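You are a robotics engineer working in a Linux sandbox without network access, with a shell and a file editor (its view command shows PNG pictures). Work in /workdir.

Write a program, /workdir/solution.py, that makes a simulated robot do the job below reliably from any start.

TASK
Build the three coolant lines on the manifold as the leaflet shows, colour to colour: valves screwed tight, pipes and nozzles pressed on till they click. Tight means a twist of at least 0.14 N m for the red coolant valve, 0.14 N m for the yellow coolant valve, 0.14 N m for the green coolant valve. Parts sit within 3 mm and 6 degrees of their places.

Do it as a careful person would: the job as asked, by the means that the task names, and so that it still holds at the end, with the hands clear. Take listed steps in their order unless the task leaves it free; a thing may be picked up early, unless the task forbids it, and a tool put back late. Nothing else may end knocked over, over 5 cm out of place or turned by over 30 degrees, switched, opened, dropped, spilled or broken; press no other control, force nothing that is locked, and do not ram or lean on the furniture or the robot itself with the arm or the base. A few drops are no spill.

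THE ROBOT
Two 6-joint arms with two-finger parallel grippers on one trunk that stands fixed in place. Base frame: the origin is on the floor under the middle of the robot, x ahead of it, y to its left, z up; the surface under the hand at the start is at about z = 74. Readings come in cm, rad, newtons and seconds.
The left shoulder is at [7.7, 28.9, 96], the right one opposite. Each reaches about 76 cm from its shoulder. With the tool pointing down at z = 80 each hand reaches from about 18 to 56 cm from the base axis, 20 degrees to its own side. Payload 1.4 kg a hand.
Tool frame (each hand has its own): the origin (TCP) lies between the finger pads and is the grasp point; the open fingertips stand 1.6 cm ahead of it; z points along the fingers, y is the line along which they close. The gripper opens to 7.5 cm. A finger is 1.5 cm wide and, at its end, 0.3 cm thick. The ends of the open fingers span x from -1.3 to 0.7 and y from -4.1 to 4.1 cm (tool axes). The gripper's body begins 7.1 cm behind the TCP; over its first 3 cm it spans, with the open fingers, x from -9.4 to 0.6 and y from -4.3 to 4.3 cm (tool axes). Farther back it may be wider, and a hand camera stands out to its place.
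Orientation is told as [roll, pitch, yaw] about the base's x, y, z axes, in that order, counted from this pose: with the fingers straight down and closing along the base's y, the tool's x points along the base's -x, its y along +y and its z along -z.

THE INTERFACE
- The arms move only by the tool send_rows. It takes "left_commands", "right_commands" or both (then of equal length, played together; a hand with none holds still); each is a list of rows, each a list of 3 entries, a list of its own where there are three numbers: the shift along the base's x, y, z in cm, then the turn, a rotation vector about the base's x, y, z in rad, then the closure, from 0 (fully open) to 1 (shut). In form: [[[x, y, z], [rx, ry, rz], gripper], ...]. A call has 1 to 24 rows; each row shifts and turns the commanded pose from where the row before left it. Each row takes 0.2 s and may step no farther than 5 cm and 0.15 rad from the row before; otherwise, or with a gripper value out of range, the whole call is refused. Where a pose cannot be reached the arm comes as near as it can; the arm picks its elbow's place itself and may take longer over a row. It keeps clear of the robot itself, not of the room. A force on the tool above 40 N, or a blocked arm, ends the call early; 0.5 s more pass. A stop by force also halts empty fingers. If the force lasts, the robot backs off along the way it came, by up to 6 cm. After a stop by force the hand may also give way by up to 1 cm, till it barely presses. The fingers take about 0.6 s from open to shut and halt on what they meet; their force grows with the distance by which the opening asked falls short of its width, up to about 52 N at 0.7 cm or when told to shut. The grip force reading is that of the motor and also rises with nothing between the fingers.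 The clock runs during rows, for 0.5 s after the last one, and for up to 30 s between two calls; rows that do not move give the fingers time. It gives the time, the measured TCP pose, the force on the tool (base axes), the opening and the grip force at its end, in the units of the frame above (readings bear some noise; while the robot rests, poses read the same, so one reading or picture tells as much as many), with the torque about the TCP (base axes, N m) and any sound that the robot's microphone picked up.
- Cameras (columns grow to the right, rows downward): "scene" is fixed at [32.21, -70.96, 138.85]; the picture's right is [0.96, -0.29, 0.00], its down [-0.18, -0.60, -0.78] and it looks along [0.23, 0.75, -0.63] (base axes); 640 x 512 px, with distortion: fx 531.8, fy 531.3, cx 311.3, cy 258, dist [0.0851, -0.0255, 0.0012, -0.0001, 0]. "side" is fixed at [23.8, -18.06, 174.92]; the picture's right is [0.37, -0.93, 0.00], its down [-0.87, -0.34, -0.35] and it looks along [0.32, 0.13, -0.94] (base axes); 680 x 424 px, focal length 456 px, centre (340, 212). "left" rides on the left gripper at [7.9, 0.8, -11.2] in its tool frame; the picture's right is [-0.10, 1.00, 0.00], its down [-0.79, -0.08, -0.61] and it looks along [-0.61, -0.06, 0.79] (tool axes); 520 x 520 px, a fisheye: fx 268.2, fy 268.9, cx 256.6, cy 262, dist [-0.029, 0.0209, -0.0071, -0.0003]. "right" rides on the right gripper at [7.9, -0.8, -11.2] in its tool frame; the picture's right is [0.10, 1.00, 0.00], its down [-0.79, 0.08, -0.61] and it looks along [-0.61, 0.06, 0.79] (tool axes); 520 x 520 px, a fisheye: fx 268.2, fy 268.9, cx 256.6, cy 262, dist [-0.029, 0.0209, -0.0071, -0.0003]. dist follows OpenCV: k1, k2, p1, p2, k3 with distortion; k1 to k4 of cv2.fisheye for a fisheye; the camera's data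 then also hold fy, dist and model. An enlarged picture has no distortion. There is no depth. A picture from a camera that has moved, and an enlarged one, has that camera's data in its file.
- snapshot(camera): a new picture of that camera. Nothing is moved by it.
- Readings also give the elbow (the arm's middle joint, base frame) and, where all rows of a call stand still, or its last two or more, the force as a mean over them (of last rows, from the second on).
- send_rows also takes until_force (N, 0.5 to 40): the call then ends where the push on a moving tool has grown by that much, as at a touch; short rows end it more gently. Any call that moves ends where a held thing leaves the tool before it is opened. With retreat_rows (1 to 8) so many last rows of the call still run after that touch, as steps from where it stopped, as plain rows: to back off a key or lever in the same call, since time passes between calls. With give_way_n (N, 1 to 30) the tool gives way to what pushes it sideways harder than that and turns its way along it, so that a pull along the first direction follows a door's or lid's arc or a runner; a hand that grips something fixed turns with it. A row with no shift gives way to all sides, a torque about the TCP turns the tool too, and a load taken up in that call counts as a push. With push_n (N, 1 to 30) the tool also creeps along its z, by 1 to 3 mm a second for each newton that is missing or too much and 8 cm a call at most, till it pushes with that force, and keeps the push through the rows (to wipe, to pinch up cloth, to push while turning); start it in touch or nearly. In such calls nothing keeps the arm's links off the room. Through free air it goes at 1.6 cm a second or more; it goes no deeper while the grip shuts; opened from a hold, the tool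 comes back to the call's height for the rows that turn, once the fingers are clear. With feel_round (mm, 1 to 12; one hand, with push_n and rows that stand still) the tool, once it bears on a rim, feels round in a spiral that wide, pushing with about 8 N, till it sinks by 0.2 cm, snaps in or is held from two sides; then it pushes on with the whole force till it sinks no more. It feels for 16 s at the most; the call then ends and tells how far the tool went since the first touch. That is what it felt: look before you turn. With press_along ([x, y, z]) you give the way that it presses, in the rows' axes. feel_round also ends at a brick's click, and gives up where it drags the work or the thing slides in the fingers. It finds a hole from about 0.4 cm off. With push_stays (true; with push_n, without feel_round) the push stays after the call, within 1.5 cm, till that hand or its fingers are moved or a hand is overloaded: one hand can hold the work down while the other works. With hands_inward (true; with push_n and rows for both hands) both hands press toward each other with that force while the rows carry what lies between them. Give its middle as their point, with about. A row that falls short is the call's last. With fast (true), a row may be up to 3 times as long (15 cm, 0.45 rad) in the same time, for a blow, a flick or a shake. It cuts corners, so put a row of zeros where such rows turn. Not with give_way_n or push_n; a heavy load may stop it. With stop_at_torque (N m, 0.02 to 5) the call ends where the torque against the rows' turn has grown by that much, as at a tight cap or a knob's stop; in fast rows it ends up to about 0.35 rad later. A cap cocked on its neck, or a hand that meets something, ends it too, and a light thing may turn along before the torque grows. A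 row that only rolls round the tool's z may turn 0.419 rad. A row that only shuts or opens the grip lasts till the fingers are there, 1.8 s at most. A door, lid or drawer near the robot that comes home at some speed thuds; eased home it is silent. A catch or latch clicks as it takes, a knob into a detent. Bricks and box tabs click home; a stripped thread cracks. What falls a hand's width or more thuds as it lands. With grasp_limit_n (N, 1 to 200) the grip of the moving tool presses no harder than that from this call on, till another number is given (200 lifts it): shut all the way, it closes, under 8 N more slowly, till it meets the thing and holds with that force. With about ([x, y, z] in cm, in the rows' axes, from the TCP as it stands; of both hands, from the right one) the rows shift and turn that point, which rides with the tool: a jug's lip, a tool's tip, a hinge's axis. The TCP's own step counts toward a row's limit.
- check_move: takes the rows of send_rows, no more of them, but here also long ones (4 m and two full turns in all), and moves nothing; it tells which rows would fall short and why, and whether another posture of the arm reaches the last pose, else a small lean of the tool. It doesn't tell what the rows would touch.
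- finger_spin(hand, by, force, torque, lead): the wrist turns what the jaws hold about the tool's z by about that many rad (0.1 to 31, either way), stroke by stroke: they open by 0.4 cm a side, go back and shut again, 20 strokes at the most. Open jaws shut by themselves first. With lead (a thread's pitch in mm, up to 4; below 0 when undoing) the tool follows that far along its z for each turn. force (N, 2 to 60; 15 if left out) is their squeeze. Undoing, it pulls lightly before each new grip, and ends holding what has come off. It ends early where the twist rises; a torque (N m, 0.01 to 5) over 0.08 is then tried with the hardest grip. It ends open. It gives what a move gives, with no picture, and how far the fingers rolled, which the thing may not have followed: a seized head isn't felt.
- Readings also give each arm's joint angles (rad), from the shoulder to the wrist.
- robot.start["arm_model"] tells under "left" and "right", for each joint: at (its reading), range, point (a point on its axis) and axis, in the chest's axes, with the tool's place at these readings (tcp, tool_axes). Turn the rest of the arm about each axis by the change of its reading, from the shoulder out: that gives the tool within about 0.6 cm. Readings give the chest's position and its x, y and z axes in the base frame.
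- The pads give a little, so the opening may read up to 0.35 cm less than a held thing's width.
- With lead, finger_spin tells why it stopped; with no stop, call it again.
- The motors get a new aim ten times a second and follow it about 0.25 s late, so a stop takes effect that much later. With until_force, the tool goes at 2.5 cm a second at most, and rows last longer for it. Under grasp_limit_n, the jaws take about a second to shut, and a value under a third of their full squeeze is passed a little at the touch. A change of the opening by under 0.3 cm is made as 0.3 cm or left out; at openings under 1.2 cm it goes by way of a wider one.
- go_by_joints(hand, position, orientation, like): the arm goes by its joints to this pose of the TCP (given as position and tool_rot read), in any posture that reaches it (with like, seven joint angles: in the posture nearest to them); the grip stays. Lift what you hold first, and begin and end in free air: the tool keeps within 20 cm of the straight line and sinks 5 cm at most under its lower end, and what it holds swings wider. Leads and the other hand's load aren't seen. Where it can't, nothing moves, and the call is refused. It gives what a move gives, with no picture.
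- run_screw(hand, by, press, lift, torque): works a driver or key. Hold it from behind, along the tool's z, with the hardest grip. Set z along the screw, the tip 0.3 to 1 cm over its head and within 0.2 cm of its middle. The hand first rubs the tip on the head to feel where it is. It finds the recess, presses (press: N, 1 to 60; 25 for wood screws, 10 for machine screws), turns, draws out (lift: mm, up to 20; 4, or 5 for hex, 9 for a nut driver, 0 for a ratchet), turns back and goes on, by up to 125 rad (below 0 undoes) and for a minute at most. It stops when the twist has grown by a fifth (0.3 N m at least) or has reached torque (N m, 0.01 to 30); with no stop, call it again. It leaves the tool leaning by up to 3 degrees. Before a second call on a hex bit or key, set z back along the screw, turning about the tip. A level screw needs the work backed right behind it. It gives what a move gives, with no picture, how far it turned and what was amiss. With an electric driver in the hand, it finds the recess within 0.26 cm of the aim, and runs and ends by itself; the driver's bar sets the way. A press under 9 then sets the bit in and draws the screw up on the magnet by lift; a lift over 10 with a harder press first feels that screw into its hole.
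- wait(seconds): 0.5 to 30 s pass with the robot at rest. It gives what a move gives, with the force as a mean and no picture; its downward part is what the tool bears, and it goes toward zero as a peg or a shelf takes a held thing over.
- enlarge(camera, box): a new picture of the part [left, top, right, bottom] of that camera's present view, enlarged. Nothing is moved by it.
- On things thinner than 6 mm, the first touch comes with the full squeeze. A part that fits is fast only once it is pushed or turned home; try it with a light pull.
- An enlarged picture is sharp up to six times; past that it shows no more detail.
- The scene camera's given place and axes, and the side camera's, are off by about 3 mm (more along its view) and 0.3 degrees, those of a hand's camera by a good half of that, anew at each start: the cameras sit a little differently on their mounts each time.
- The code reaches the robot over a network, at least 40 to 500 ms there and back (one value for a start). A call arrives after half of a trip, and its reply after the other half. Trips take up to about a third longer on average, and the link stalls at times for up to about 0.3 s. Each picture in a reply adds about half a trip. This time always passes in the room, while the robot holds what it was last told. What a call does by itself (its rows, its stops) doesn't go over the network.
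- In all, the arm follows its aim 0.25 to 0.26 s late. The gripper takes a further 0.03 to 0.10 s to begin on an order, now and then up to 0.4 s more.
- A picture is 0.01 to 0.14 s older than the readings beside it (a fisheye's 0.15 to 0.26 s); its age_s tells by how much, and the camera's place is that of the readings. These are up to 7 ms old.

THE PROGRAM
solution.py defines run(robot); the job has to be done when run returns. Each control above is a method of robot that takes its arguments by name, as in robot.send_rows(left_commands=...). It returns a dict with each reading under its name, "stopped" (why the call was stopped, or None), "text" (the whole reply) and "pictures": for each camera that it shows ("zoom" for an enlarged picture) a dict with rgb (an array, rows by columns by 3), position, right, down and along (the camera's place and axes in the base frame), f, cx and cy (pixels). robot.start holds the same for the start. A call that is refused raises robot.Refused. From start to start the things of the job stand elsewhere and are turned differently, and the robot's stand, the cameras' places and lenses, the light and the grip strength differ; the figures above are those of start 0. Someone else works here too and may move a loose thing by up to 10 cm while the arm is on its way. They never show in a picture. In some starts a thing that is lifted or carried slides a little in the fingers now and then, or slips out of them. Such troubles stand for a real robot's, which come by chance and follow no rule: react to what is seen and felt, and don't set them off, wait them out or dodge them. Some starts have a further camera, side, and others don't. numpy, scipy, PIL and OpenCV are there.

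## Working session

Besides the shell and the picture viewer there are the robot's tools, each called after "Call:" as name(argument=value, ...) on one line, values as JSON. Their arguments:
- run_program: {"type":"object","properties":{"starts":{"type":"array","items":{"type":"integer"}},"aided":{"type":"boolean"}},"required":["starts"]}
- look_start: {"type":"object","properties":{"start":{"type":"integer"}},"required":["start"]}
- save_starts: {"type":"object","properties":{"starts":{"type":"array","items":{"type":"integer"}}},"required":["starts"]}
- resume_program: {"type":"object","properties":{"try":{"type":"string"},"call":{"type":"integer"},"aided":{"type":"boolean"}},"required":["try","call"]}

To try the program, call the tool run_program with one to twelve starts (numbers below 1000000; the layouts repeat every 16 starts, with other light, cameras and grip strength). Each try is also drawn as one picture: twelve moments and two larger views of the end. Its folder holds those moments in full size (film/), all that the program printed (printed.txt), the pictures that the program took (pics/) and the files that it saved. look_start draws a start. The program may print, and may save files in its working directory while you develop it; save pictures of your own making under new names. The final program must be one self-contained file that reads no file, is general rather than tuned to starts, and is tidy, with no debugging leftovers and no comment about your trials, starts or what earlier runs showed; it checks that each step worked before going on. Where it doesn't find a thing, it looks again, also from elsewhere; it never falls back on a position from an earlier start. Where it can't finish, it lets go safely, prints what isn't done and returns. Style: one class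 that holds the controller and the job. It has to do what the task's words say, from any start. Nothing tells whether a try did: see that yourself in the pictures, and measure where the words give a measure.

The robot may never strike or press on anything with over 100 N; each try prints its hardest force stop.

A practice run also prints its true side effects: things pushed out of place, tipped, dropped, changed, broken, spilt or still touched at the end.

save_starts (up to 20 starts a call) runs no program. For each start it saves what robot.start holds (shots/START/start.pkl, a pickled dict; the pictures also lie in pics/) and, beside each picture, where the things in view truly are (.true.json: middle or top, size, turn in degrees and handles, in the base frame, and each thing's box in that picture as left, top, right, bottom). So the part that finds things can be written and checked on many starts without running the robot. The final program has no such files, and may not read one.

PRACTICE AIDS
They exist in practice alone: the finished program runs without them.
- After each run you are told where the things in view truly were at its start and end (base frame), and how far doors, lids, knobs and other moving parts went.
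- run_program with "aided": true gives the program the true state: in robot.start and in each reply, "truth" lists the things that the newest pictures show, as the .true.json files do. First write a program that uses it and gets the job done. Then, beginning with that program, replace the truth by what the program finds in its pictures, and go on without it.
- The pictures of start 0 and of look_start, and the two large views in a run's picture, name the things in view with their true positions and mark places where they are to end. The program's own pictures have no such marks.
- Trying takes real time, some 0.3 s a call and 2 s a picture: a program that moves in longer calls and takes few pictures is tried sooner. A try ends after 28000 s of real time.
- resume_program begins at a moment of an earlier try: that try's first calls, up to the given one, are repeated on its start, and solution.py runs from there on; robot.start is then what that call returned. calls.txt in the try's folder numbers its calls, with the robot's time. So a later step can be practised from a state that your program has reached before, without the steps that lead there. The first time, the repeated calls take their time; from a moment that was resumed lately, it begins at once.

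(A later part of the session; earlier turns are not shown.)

```bash
cd /workdir/dev/src; cat f_job.py
```

```text
# ---------------------------------------------------------------- the job

class CoolantLines:
    """Finds the things, steers both arms and builds the three lines."""

    def __init__(self, robot):
        self.robot = robot
        self.random = np.random.default_rng(1)
        self.bench = np.eye(4)
        self.leaflet = None
        self.lenses = {name: make_view(picture, given_pose(picture), name)
                       for name, picture in robot.start['pictures'].items()}
        self.parts = [Record(colour=colour, kind=kind, shape=shape, frame=None, holder=None, handy=False,
                             in_port=False, mounted=False, tried_by=None, moves=0, misses=0, score=0)
                      for (colour, kind), shape in SHAPES.items()]
        self.foreseen = []
        self.clicked = self.moving = False
        self.arms = {name: self.new_arm(name) for name in ('right', 'left')}
        self.fixed_cameras = [name for name in ('side', 'scene') if name in self.lenses]
        self.read(robot.start)

    def new_arm(self, name):
        start = self.robot.start
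        base = pose(place=np.array(start['arm_model'][name]['point'][0]) * [1, 1, 0] + start['chest position'] * Z)
        tool = self.tool_reading(start, name)
        return Record(name=name, base=base, root=base, command=tool, adrift=False, closure=0.0, held=None,
                      errors=new_errors(), mount=inverse(tool) @ self.lenses[name].frame, rest=None)

    # ------------------------------------------------------------ readings and moves

    @staticmethod
    def tool_reading(reply, name):
        rotation = Rotation.from_euler('xyz', reply[name + '_tool_rot']).as_matrix() @ np.diag([-1, 1, -1])
        return pose(rotation, reply[name + '_position'])

    def read(self, reply):
        for name, arm in self.arms.items():
            arm.aim, arm.motors = solve_joints(arm.base, np.array([arm.command, self.tool_reading(reply, name)]))
            arm.joints = arm.motors - PLAY * np.clip((arm.aim - arm.motors) / DEAD_BAND, -1, 1)
            arm.hand = hand_at(arm, arm.joints)
            arm.opening = reply[name + '_grip_width']
            force = reply.get(name + '_mean force', reply[name + '_contact_force'])
            arm.load = (np.array([force, reply[name + '_ft_torque']]) @ self.bench[:3, :3]).ravel()
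            if arm.held:
                arm.held.frame = arm.hand @ arm.grip
        self.clicked |= 'heard: snap' in reply.get('text', '')

    def send(self, arm, waypoints, **options):
        """Commands the arm through these joint angles. Tells whether the rows ran to their end."""
        aims, self.moving = self.rows_through(arm, waypoints), True
        for first in range(0, len(aims), 24):
            command, rows = arm.command, []
            for aim in aims[first:first + 24]:
                step = twist_between(command, chain(arm.base, aim).tool)
                step /= max(1, length(step[:3]) / 4.9, length(step[3:]) / 0.148)
                step = np.round(step / ROW_GRAIN) * ROW_GRAIN
                command = moved(command, step)
                rows.append([step[:3].tolist(), step[3:].tolist(), arm.closure])
            reply = self.robot.send_rows(**{arm.name + '_commands': rows}, **options)
            arm.command = command
            for each in self.arms.values():
                if reply['stopped'] or each is arm and 'out of reach' in reply['text']:
                    each.command, each.adrift = self.tool_reading(reply, each.name), True
            self.read(reply)
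            if arm.held and (arm.opening < 0.3 or 'left the tool' in str(reply['stopped'])):
                arm.held.frame = arm.held.holder = arm.held = None
                ensure(False, 'it slipped out of the fingers')
            if reply['stopped']:
                return False
        return True

    def anchor(self, arm):
        """Sets the commanded pose to a known one. It is lost when a call of either arm is cut short."""
        reply = self.robot.wait(seconds=0.5)
        command = self.tool_reading(reply, arm.name)
        place, attitude, joints = (reply[f'{arm.name}_{key}'] for key in ('position', 'tool_rot', 'joint angles'))
        with suppress(self.robot.Refused):
            reply = self.robot.go_by_joints(hand=arm.name, position=place, orientation=attitude, like=joints)
            arm.command, arm.adrift = command, False
        self.read(reply)

    @staticmethod
    def rows_through(arm, waypoints):
        """Joint angles from the present aim through the waypoints, in steps that a row may take."""
        aims, last = [], arm.aim
        for waypoint in waypoints:
            tools = chain(arm.base, np.linspace(last, waypoint, 41)).tool
            shifts = length(np.diff(tools[:, :3, 3], axis=0))
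            turns = length(np.diff(tools[:, :3, :3], axis=0).reshape(-1, 9)) / np.sqrt(2)
            run = np.r_[0, np.cumsum(np.maximum(shifts / 4.5, turns / 0.135) + 1e-6)]
            shares = np.interp(np.linspace(0, run[-1], 1 + int(np.ceil(run[-1]))), run, np.linspace(0, 1, 41))
            aims += list(last + np.outer(shares[1:], waypoint - last))
            last = waypoint
        return np.array(aims)

    def travel(self, arm, goal):
        """Takes the arm round the things to these joint angles. Tells whether it got there."""
        for _ in range(2):
            self.anchor(arm)
            route = self.route(arm, goal)
            if route is None:
                return False
            if self.send(arm, [*np.repeat(route, 2, 0), goal, goal]):
                return True
        return False

    def follow(self, arm, hands, force=np.zeros(3), free=False, **options):
        """Leads the hand through these poses, each joint's command being ahead by its friction and
        by what this force takes. A hand that is in free air is anchored first if need be."""
        if free and arm.adrift:
            self.anchor(arm)
        path = np.vstack([arm.joints, joints_for(arm, np.array(hands))])
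        lead, aims = np.clip(arm.aim - arm.joints, -2.5 * DEAD_BAND, 2.5 * DEAD_BAND), []
        for k in range(1, len(path)):
            way = path[min(k + 2, len(path) - 1)] - path[k - 1]
            turning = (np.abs(way) > 0.05 * DEG) & (way * lead < 0.5 * DEAD_BAND * np.abs(way))
            lead = np.where(turning, np.sign(way) * (0.8 * DEAD_BAND + PLAY), lead)
            aims.append(path[k] + lead)
        links = chain(arm.root, path[1:])
        aims = aims + lead_for(links, force, links.tool[:, :3, 3])
        return self.send(arm, np.clip(aims, LOWEST - [0, 0, 0.1, 0, 0, 0], HIGHEST), **options)

    def glide(self, arm, goal, step=1.5, **options):
        """Moves the hand straight to this pose, by this many cm a row."""
        twist = twist_between(arm.hand, goal)
        count = int(np.ceil(max(length(twist[:3]), 12 * length(twist[3:]), 1e-3) / step))
        return self.follow(arm, moved(arm.hand, np.outer(np.arange(1, count + 1) / count, twist)), **options)

    def settle(self, arm, goal, tolerance):
        """Brings the hand to this pose through free air."""
        for tries in range(8):
            self.glide(arm, goal, free=True)
            miss = twist_between(arm.hand, goal)
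            if max(length(miss[:3]), 10 * length(miss[3:])) < (tolerance if tries < 4 else 0.2 * tries - 0.4):
                return
        ensure(False, 'the hand does not get to it')

    def set_jaws(self, arm, opening):
        arm.closure = float(np.clip(1 - opening / FULL_OPENING, 0, 1))
        self.send(arm, [arm.aim])

    # ------------------------------------------------------------ free room

    def known_parts(self, *skipped):
        return [part for part in self.parts if part.frame is not None and not among(part, skipped)]

    @staticmethod
    def arm_balls(arm, joints, opening=None, hands=None):
        hands = hand_at(arm, joints) if hands is None else hands
        balls = [link_balls(chain(arm.root, joints)),
                 carry_balls(hands, hand_balls(arm.opening if opening is None else opening))]
        return np.concatenate(balls, -2)

    def room(self, arm, balls, *skipped, floor=True, now=False):
        """For each set of balls, the gap to the nearest thing, up to 3 cm. Unless this is asked
        for now, the other arm counts as parked."""
        gaps = [np.min(balls[..., 2] - balls[..., 3], -1) + 0.3] * floor + [gap_to_box(balls, *box) for box in FIXTURES]
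        gaps += [gap_to_part(balls, part) for part in self.known_parts(arm.held, *skipped) + self.foreseen]
        if self.leaflet is not None:
            box = carry(self.leaflet, corners(LEAFLET[0], [LEAFLET_DEPTH, *LEAFLET[2, 1:]]))
            gaps.append(gap_to(balls, partial(leaflet_distance, self.leaflet), box.min(0), box.max(0)))
        outer = carry_balls(self.bench, balls[..., 4 * floor:, :])
        gaps += [gap_to_box(outer, *box) for box in ROBOT_BOXES]
        for other in self.arms.values():
            if other is not arm:
                links = chain(other.root, other.joints if now or other.rest is None else other.rest)
                hull = np.vstack([link_balls(links), carry_balls(links.tool, HAND_HULL)])
                gaps.append(gap_to(balls, lambda points: np.min(cdist(points, hull[:, :3]) - hull[:, 3], 1),
                                   hull[:, :3].min(0) - 7, hull[:, :3].max(0) + 7))
        return np.min(gaps, axis=0)

    def arm_room(self, arm, joints):
        """The gap round the arm and what it holds at each of these joint angles."""
        hands = hand_at(arm, joints)
        balls = self.arm_balls(arm, joints, hands=hands)
        if arm.held:
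            balls = np.concatenate([balls, carry_balls(hands @ arm.grip, part_balls(arm.held))], -2)
        return self.room(arm, balls, now=True)

    def route(self, arm, goal):
        """Waypoints to the goal that keep clear of everything, or None. Branches grow from both
        ends, upward, backward and toward the shoulder, till two of them can be joined."""
        ends = np.array([arm.joints, goal])
        places, tight = chain(arm.root, ends).tool[:, :3, 3], self.arm_room(arm, ends) - 0.25

        def clear(start, end, margin):
            path = np.linspace(start, end, 2 + int(length((end - start) * REACHES)))
            away = length(chain(arm.root, path).tool[:, None, :3, 3] - places)
            needed = np.minimum(np.min(tight + 0.1 * margin * away, 1), margin)
            return (self.arm_room(arm, path) >= needed).all()

        trees = [[ends[:1]], [ends[1:]]]
        for count in range(500):
            own, others = trees[count % 2], trees[1 - count % 2]
            branch, margin = own[self.random.integers(len(own))], np.interp(count, (200, 400), (2.0, 1.2))
            if count:
                hand, spread = chain(arm.root, branch[-1]).tool, self.random.uniform(0, min(0.2 + count / 50, 1))
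                ways = np.array([Z, -hand[:3, 2], unit((arm.root - hand)[:3, 3] * [1, 1, 0])])
                via = solve_joints(arm.root, shifted(hand, 16 * spread * self.random.uniform(0, 1, 3) ** 2 @ ways))
                via = np.clip(via + self.random.normal(0, 0.25 * spread ** 2, 6), LOWEST + 0.1, HIGHEST - 0.1)
                if not clear(branch[-1], via, margin):
                    continue
                branch = np.vstack([branch, via])
                own.append(branch)
            for other in sorted(others, key=lambda other: length((other[-1] - branch[-1]) * REACHES))[:2]:
                if clear(branch[-1], other[-1], margin):
                    points = list(np.vstack([branch, other[::-1]] if count % 2 == 0 else [other, branch[::-1]]))
                    for k in range(len(points) - 2, 0, -1):
                        if clear(points[k - 1], points[k + 1], margin):
                            del points[k]
                    return points[1:]
        return None

    # ------------------------------------------------------------ looking

    def lens(self, camera):
        """The camera's lens at its present pose."""
        lens = self.lenses[camera]
        if camera in self.arms:
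            lens.frame = self.arms[camera].hand @ self.arms[camera].mount
        return lens

    def picture(self, camera, point=None, radius=7.0):
        """A new view, enlarged round the point if one is given; None if that is out of sight."""
        if self.moving:
            self.read(self.robot.wait(seconds=0.5))
        self.moving, lens = False, self.lens(camera)
        if point is None:
            picture = self.robot.snapshot(camera=camera)['pictures'][camera]
        else:
            centre, size = project(lens, point), np.array(lens.hidden.shape[::-1])
            if not in_sight(lens, centre):
                return None
            half = np.clip(radius * pixels_per_cm(lens, point), size.min() / 12, size.min() / 3) * size / size.min()
            centre = np.clip(centre, half, size - half)
            box = np.rint(np.r_[centre - half, centre + half]).astype(int).tolist()
            picture = self.robot.enlarge(camera=camera, box=box)['pictures']['zoom']
        view = make_view(picture, lens.frame, camera)
        self.mask_robot(view)
        return view

    def mask_robot(self, view):
        if view.camera not in self.arms:
            fill_ahead(view, view.hidden, carry(inverse(self.bench), corners((0, -42, 74), (16, 42, 89))))
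        for arm in self.arms.values():
            balls = self.arm_balls(arm, arm.joints, hands=arm.hand)
            if view.camera == arm.name:
                balls = balls[-len(hand_balls(0)):-len(PALM)]
                fill_ahead(view, view.hidden, carry(arm.hand, PALM_FACE))
            mask_balls(view, balls)

    def printed_areas(self, view):
        """Where the view shows the parts' colours on other things: rings, labels, barb and leaflet."""
        layer = np.zeros_like(view.hidden)
        patches = [corners(*BARB)]
        for colour, port in PORTS.items():
            patches += [port + circle(1.85), corners((-2, port[1] - 1.5, 2.6), (-2, port[1] + 1.5, 3.75))]
        if self.leaflet is not None:
            face = [np.linspace(a + 0.05 * (b - a), b, 12) for a, b in zip(np.linspace(*LEAFLET[:2], 12),
                                                                           np.linspace(*LEAFLET[:1:-1], 12))]
            patches.append(carry(self.leaflet, np.vstack(face)))
        for points in patches:
            fill_ahead(view, layer, points)
        return grown(layer, 1)

    def measure(self, arm, views, bodies=(), freedoms=(), reach=0.5):
        """Fits the fixtures and these parts to the views and learns from it where the hand is."""
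        links, pivot = chain(arm.root, arm.joints), arm.hand[:3, 3]
        spread = hand_spread(arm.errors, arm.joints, links) * 2 + spread_of(0.06, 0.15 * DEG)
        hand, own = Record(frame=arm.hand), [view for view in views if view.camera == arm.name]
        whole = freedom([hand] + own + [arm.held] * bool(arm.held), spread, pivot)
        slack = [freedom([view], spread_of(0.07, 0.04 * DEG), view.frame[:3, 3])
                 for view in views if view.camera != arm.name]
        doubt = np.sqrt(np.trace(spread[3:, 3:]))
        for rough in (doubt > 1.2 * DEG, True):
            if rough:
                twist = np.r_[0, 0, 0, rough_turn(own[0], self.known_parts(), np.clip(3 * doubt, 0.06, 0.16))]
                for thing in whole.things:
                    thing.frame = moved(thing.frame, twist, own[0].frame[:3, 3])
            adjust(views, [FIXED, *bodies], [whole, *freedoms, *slack], self.known_parts(), 1.0 if rough else reach)
            if rough or own[0].share > 0.35 or FIXED.share > 0.6:
                break
        sure = own[0].share > 0.35 and (FIXED.found > 25 and FIXED.share > 0.4
                                        or any(body.share > 0.55 and not body.holder for body in bodies))
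        if sure:
            information = np.linalg.inv(whole.left) - np.linalg.inv(spread)
            noise = np.linalg.inv(information + np.linalg.inv(spread_of(10, 1)))
            seen = noise @ np.linalg.solve(whole.left, twist_between(arm.hand, hand.frame))
            learn_error(arm.errors, arm.joints, links, twist_between(links.tool, arm.hand) + seen,
                        noise + spread_of(0.03, 0.05 * DEG))
        if arm.held:
            arm.grip = inverse(hand.frame) @ arm.held.frame
        arm.hand = hand_at(arm, arm.joints)
        if arm.held:
            arm.held.frame = arm.hand @ arm.grip
        return sure, hand.frame

    def find_bench(self):
        """Finds the manifold and fits the fixed cameras to it. Tells whether it was found."""
        views = [self.picture(camera) for camera in self.fixed_cameras]
        score, bench = max((find_ports(view, (45, 0), 55, TABLE_HEIGHT + PORT_HEIGHT, np.arange(-80, 81, 2) * DEG)
                            for view in views), key=lambda result: result[0])
        if score < 0.1:
            return False
        self.place_robot(inverse(bench))
        for view in views:
            view.frame = self.lenses[view.camera].frame = inverse(bench) @ view.frame
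        return True

    def fit_fixed_cameras(self):
        """Fits the fixed cameras, and the arms' bases along with them, to the fixtures."""
        views = [self.picture(camera) for camera in self.fixed_cameras]
        robot = Record(frame=inverse(self.bench))
        whole = freedom([robot] + views, spread_of([1, 1, 0.05], [1e-4, 1e-4, 2 * DEG]), np.zeros(3))
        mounts = [freedom([view], spread_of(0.4, 0.35 * DEG), view.frame[:3, 3]) for view in views]
        for view, mount in zip(views, mounts):
            mount.twist[3:] = rough_turn(view, [], 2.5 * DEG)
            view.frame = moved(view.frame, mount.twist)
        adjust(views, [FIXED], [whole] + mounts, [], 0.7)
        for view, mount in zip(views[:], mounts):
            self.lenses[view.camera].frame = view.frame
            close = self.close_views([view.camera], 2 * Z, 14)
            for things in (views, whole.things, mount.things):
                things += close
        adjust(views, [FIXED], [whole] + mounts, [], 0.3)
        for view in views:
            self.lenses[view.camera].frame = view.frame
        self.place_robot(robot.frame)
        self.leaflet = find_leaflet(views[:len(mounts)])[1]

    def place_robot(self, frame):
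        self.bench = inverse(frame)
        for arm in self.arms.values():
            arm.root = frame @ arm.base
            arm.hand = hand_at(arm, arm.joints)

    def park(self, arm):
        """Takes the arm to where it hides least of the table and is out of the other's way."""
        if arm.rest is None:
            outward = np.sign(arm.base[1, 3]) * np.arange(-30, 111, 10) * DEG
            choices = np.array([[azimuth, 0.05, 1.75, 1.25, 0, 0] for azimuth in outward])
            balls = self.arm_balls(arm, choices)
            table = np.array(list(product(range(-24, 22, 4), range(-44, 45, 4), [1])))
            costs = 3 * np.abs(outward) + 2 * np.maximum(45 - length(hand_at(arm, choices)[:, :2, 3]), 0)
            for camera in self.fixed_cameras:
                costs += [hidden_by(each, self.lenses[camera].frame[:3, 3], table).sum() for each in balls]
            arm.rest = choices[np.argmin(costs + 1000 * (self.room(arm, balls) < 2))]
        return np.abs(arm.joints - arm.rest).max() < 0.1 or self.travel(arm, arm.rest)

    def take_turn(self, arm):
        """Gets the other arm out of this one's way."""
        ensure(not arm.held, 'the hand is not free')
        for other in self.arms.values():
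            if other is not arm:
                self.park(other)

    def look_from(self, arm, point, distance=28.0, novelty=0.0):
        """Takes the hand's camera to a steep view of the point; with novelty, to a posture unlike
        those that it has been seen in. Tells whether it got there."""
        bearing = np.arctan2(*carry(inverse(arm.root), point)[1::-1])
        joints = self.random.uniform([bearing - 0.6, -0.3, 0.7, -0.6, -0.7, -1.6],
                                     [bearing + 0.6, 1.3, 2.3, 1.4, 0.7, 1.6], (6000, 6))
        hands = chain(arm.root, joints).tool
        eyes = hands @ arm.mount
        ways = point - eyes[:, :3, 3]
        costs = (4 * angle_between(ways, eyes[:, :3, 2] - 0.15 * eyes[:, :3, 1]) + 2 * angle_between(ways, -Z)
                 + np.abs(length(ways) - distance) / 8 + 0.3 * length(joints - arm.joints)
                 + 9 * (hands[:, 2, 3] < 12))
        if novelty and len(arm.errors.joints):
            costs -= novelty * np.min(length((joints[:, None] - arm.errors.joints) * [2, 2, 2, 1.5, 1.5, 0.7]), 1)
        best = joints[np.argsort(costs)[:60]]
        return any(self.travel(arm, goal) for goal in best[self.arm_room(arm, best) > 2.5][:3])

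    def calibrate(self, arm):
        """Looks at the manifold from several postures to learn where the hand truly is."""
        self.take_turn(arm)
        for _ in range(8):
            if len(arm.errors.joints) >= 3:
                return True
            if self.look_from(arm, self.random.uniform(-4, 4) * Y, 28, 1.5):
                self.measure(arm, [self.picture(arm.name)])
        return False

    def weigh_for(self, view, colour, others, border=0.1):
        """Weighs the view for this colour, leaving out prints and what the other parts account for."""
        unknown = self.printed_areas(view)
        for part in others:
            if part.colour == colour or part.frame[2, 2] > 0.8:
                unknown |= silhouette(view, part, border)
        weigh(view, colour, unknown)

    def loose_parts(self, colour):
        return [part for part in self.parts
                if part.colour == colour and not (part.mounted or part.holder or part.in_port)]

    def recognise(self, views, point, wanted):
        """Names and places the loose parts that the views show near the point: the wanted ones,
        which are of one colour, and those of that colour that were last seen there."""
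        colour = wanted[0].colour
        loose = [part for part in self.loose_parts(colour) if among(part, wanted) or
                 part.frame is not None and length(middle(part) - point) < 7]
        others, trials, tried = self.known_parts(*loose), [], []
        while loose:
            for view in views:
                self.weigh_for(view, colour, others)
            for view in views:
                for pixel in stains(view, 0.5):
                    spot = at_height(view, pixel, 1.5)
                    if length(spot - point) < 6 and all(seen is not view or length(spot - other) > 0.3 for seen, other in tried):
                        tried.append((view, spot))
                        trials += [(part, fitted(views, part, frame, others))
                                   for part in loose for frame in likely_poses(view, part, pixel)]
            part, best = max(trials, key=lambda trial: trial[1].score, default=(None, None))
            if not trials or best.score < 0.55:
                break
            part.frame, part.score = best.frame, best.score
            others, loose = others + [best], [other for other in loose if other is not part]
            trials = [trial for trial in trials
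                      if trial[0] is not part and gap_to_part(part_balls_at(trial[1]), best) > -0.5]

    def close_views(self, cameras, point, radius):
        return list(filter(None, [self.picture(camera, point, radius) for camera in cameras]))

    def missing(self, view, part):
        """Whether the part's place is unknown or the view shows that it is no longer there."""
        if part.frame is None:
            return True
        self.weigh_for(view, part.colour, self.known_parts(part))
        return likeness(view, part)[0] < -0.15 and in_sight(view, project(view, middle(part)))

    def search(self, camera):
        """Seeks the missing parts: enlarges each patch of their colours in the camera's view that
        no known part accounts for."""
        view = self.picture(camera)
        if camera in self.arms:
            self.measure(self.arms[camera], [view])
        cameras = [camera] + [other for other in self.fixed_cameras if other != camera]
        self.search_upright(cameras, [(part, peg) for part in self.parts if part.kind == 'pipe' for peg in RACK_PEGS])
        self.search_upright(cameras, [(part, self.seat(part) + 0.3 * Z) for part in self.parts if self.due(part)])
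        for colour in PORTS:
            visited = []
            for _ in range(6):
                wanted = [part for part in self.loose_parts(colour) if self.missing(view, part)]
                self.weigh_for(view, colour, self.known_parts(), 0.5)
                points = [at_height(view, pixel, 1.5) for pixel in stains(view, 0.4)]
                points = [point for point in points if all(length(point - other) > 3 for other in visited)]
                if not wanted or not points:
                    break
                visited.append(points[0])
                self.recognise(self.close_views(cameras, points[0], 10), points[0], wanted)

    def search_upright(self, cameras, choices):
        """Tries pairs of a part and a spot that it may stand on, and places the unknown parts that
        do, the likeliest first."""
        choices = [(part, spot) for part, spot in choices if part.frame is None]
        views = choices and self.close_views(cameras, np.mean([spot for _, spot in choices], 0) + 4 * Z, 13)
        while views and choices:
            others, trials = self.known_parts(), []
            for part, spot in choices:
                for view in views:
                    self.weigh_for(view, part.colour, others)
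                trials.append(fitted(views, part, pose(place=spot), others))
            best = int(np.argmax([trial.score for trial in trials]))
            if trials[best].score < 0.55:
                return
            part, taken = choices[best]
            part.frame, part.score = trials[best].frame, trials[best].score
            part.in_port = part.kind == 'valve'
            choices = [(other, spot) for other, spot in choices if other is not part and length(spot - taken) > 1]

    def search_table(self):
        for camera in self.fixed_cameras:
            self.search(camera)

    def survey(self, wanted):
        """Seeks the wanted parts, by the fixed cameras and then by the hands'. Tells whether all
        are found."""
        for arm in self.arms.values():
            self.park(arm)
        self.search_table()
        for x, y in ((6, 12), (6, -12), (8, 34), (8, -34), (-16, 22), (-16, -22), (-12, 45), (-12, -45), (-18, 0)):
            if all(part.frame is not None for part in wanted):
                return True
            point = np.array([x, y, 0.0])
            arm = min(self.arms.values(), key=lambda arm: length(arm.root[:3, 3] - point))
            self.take_turn(arm)
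            if self.look_from(arm, point, 34):
                self.search(arm.name)
        return all(part.frame is not None for part in wanted)

    def prepare(self):
        """Finds the manifold, with the arms swung aside if need be, then the hands and the parts."""
        for swings in range(4):
            if self.find_bench():
                break
            ensure(swings < 3, 'the manifold was not found')
            for arm in self.arms.values():
                self.send(arm, [arm.aim + np.sign(arm.base[1, 3]) * 0.75 * np.eye(6)[0]])
        for arm in self.arms.values():
            self.park(arm)
        self.fit_fixed_cameras()
        self.search_table()
        for arm in self.arms.values():
            ensure(self.calibrate(arm), f'the {arm.name} camera does not find the manifold')
        self.survey(self.parts)
```

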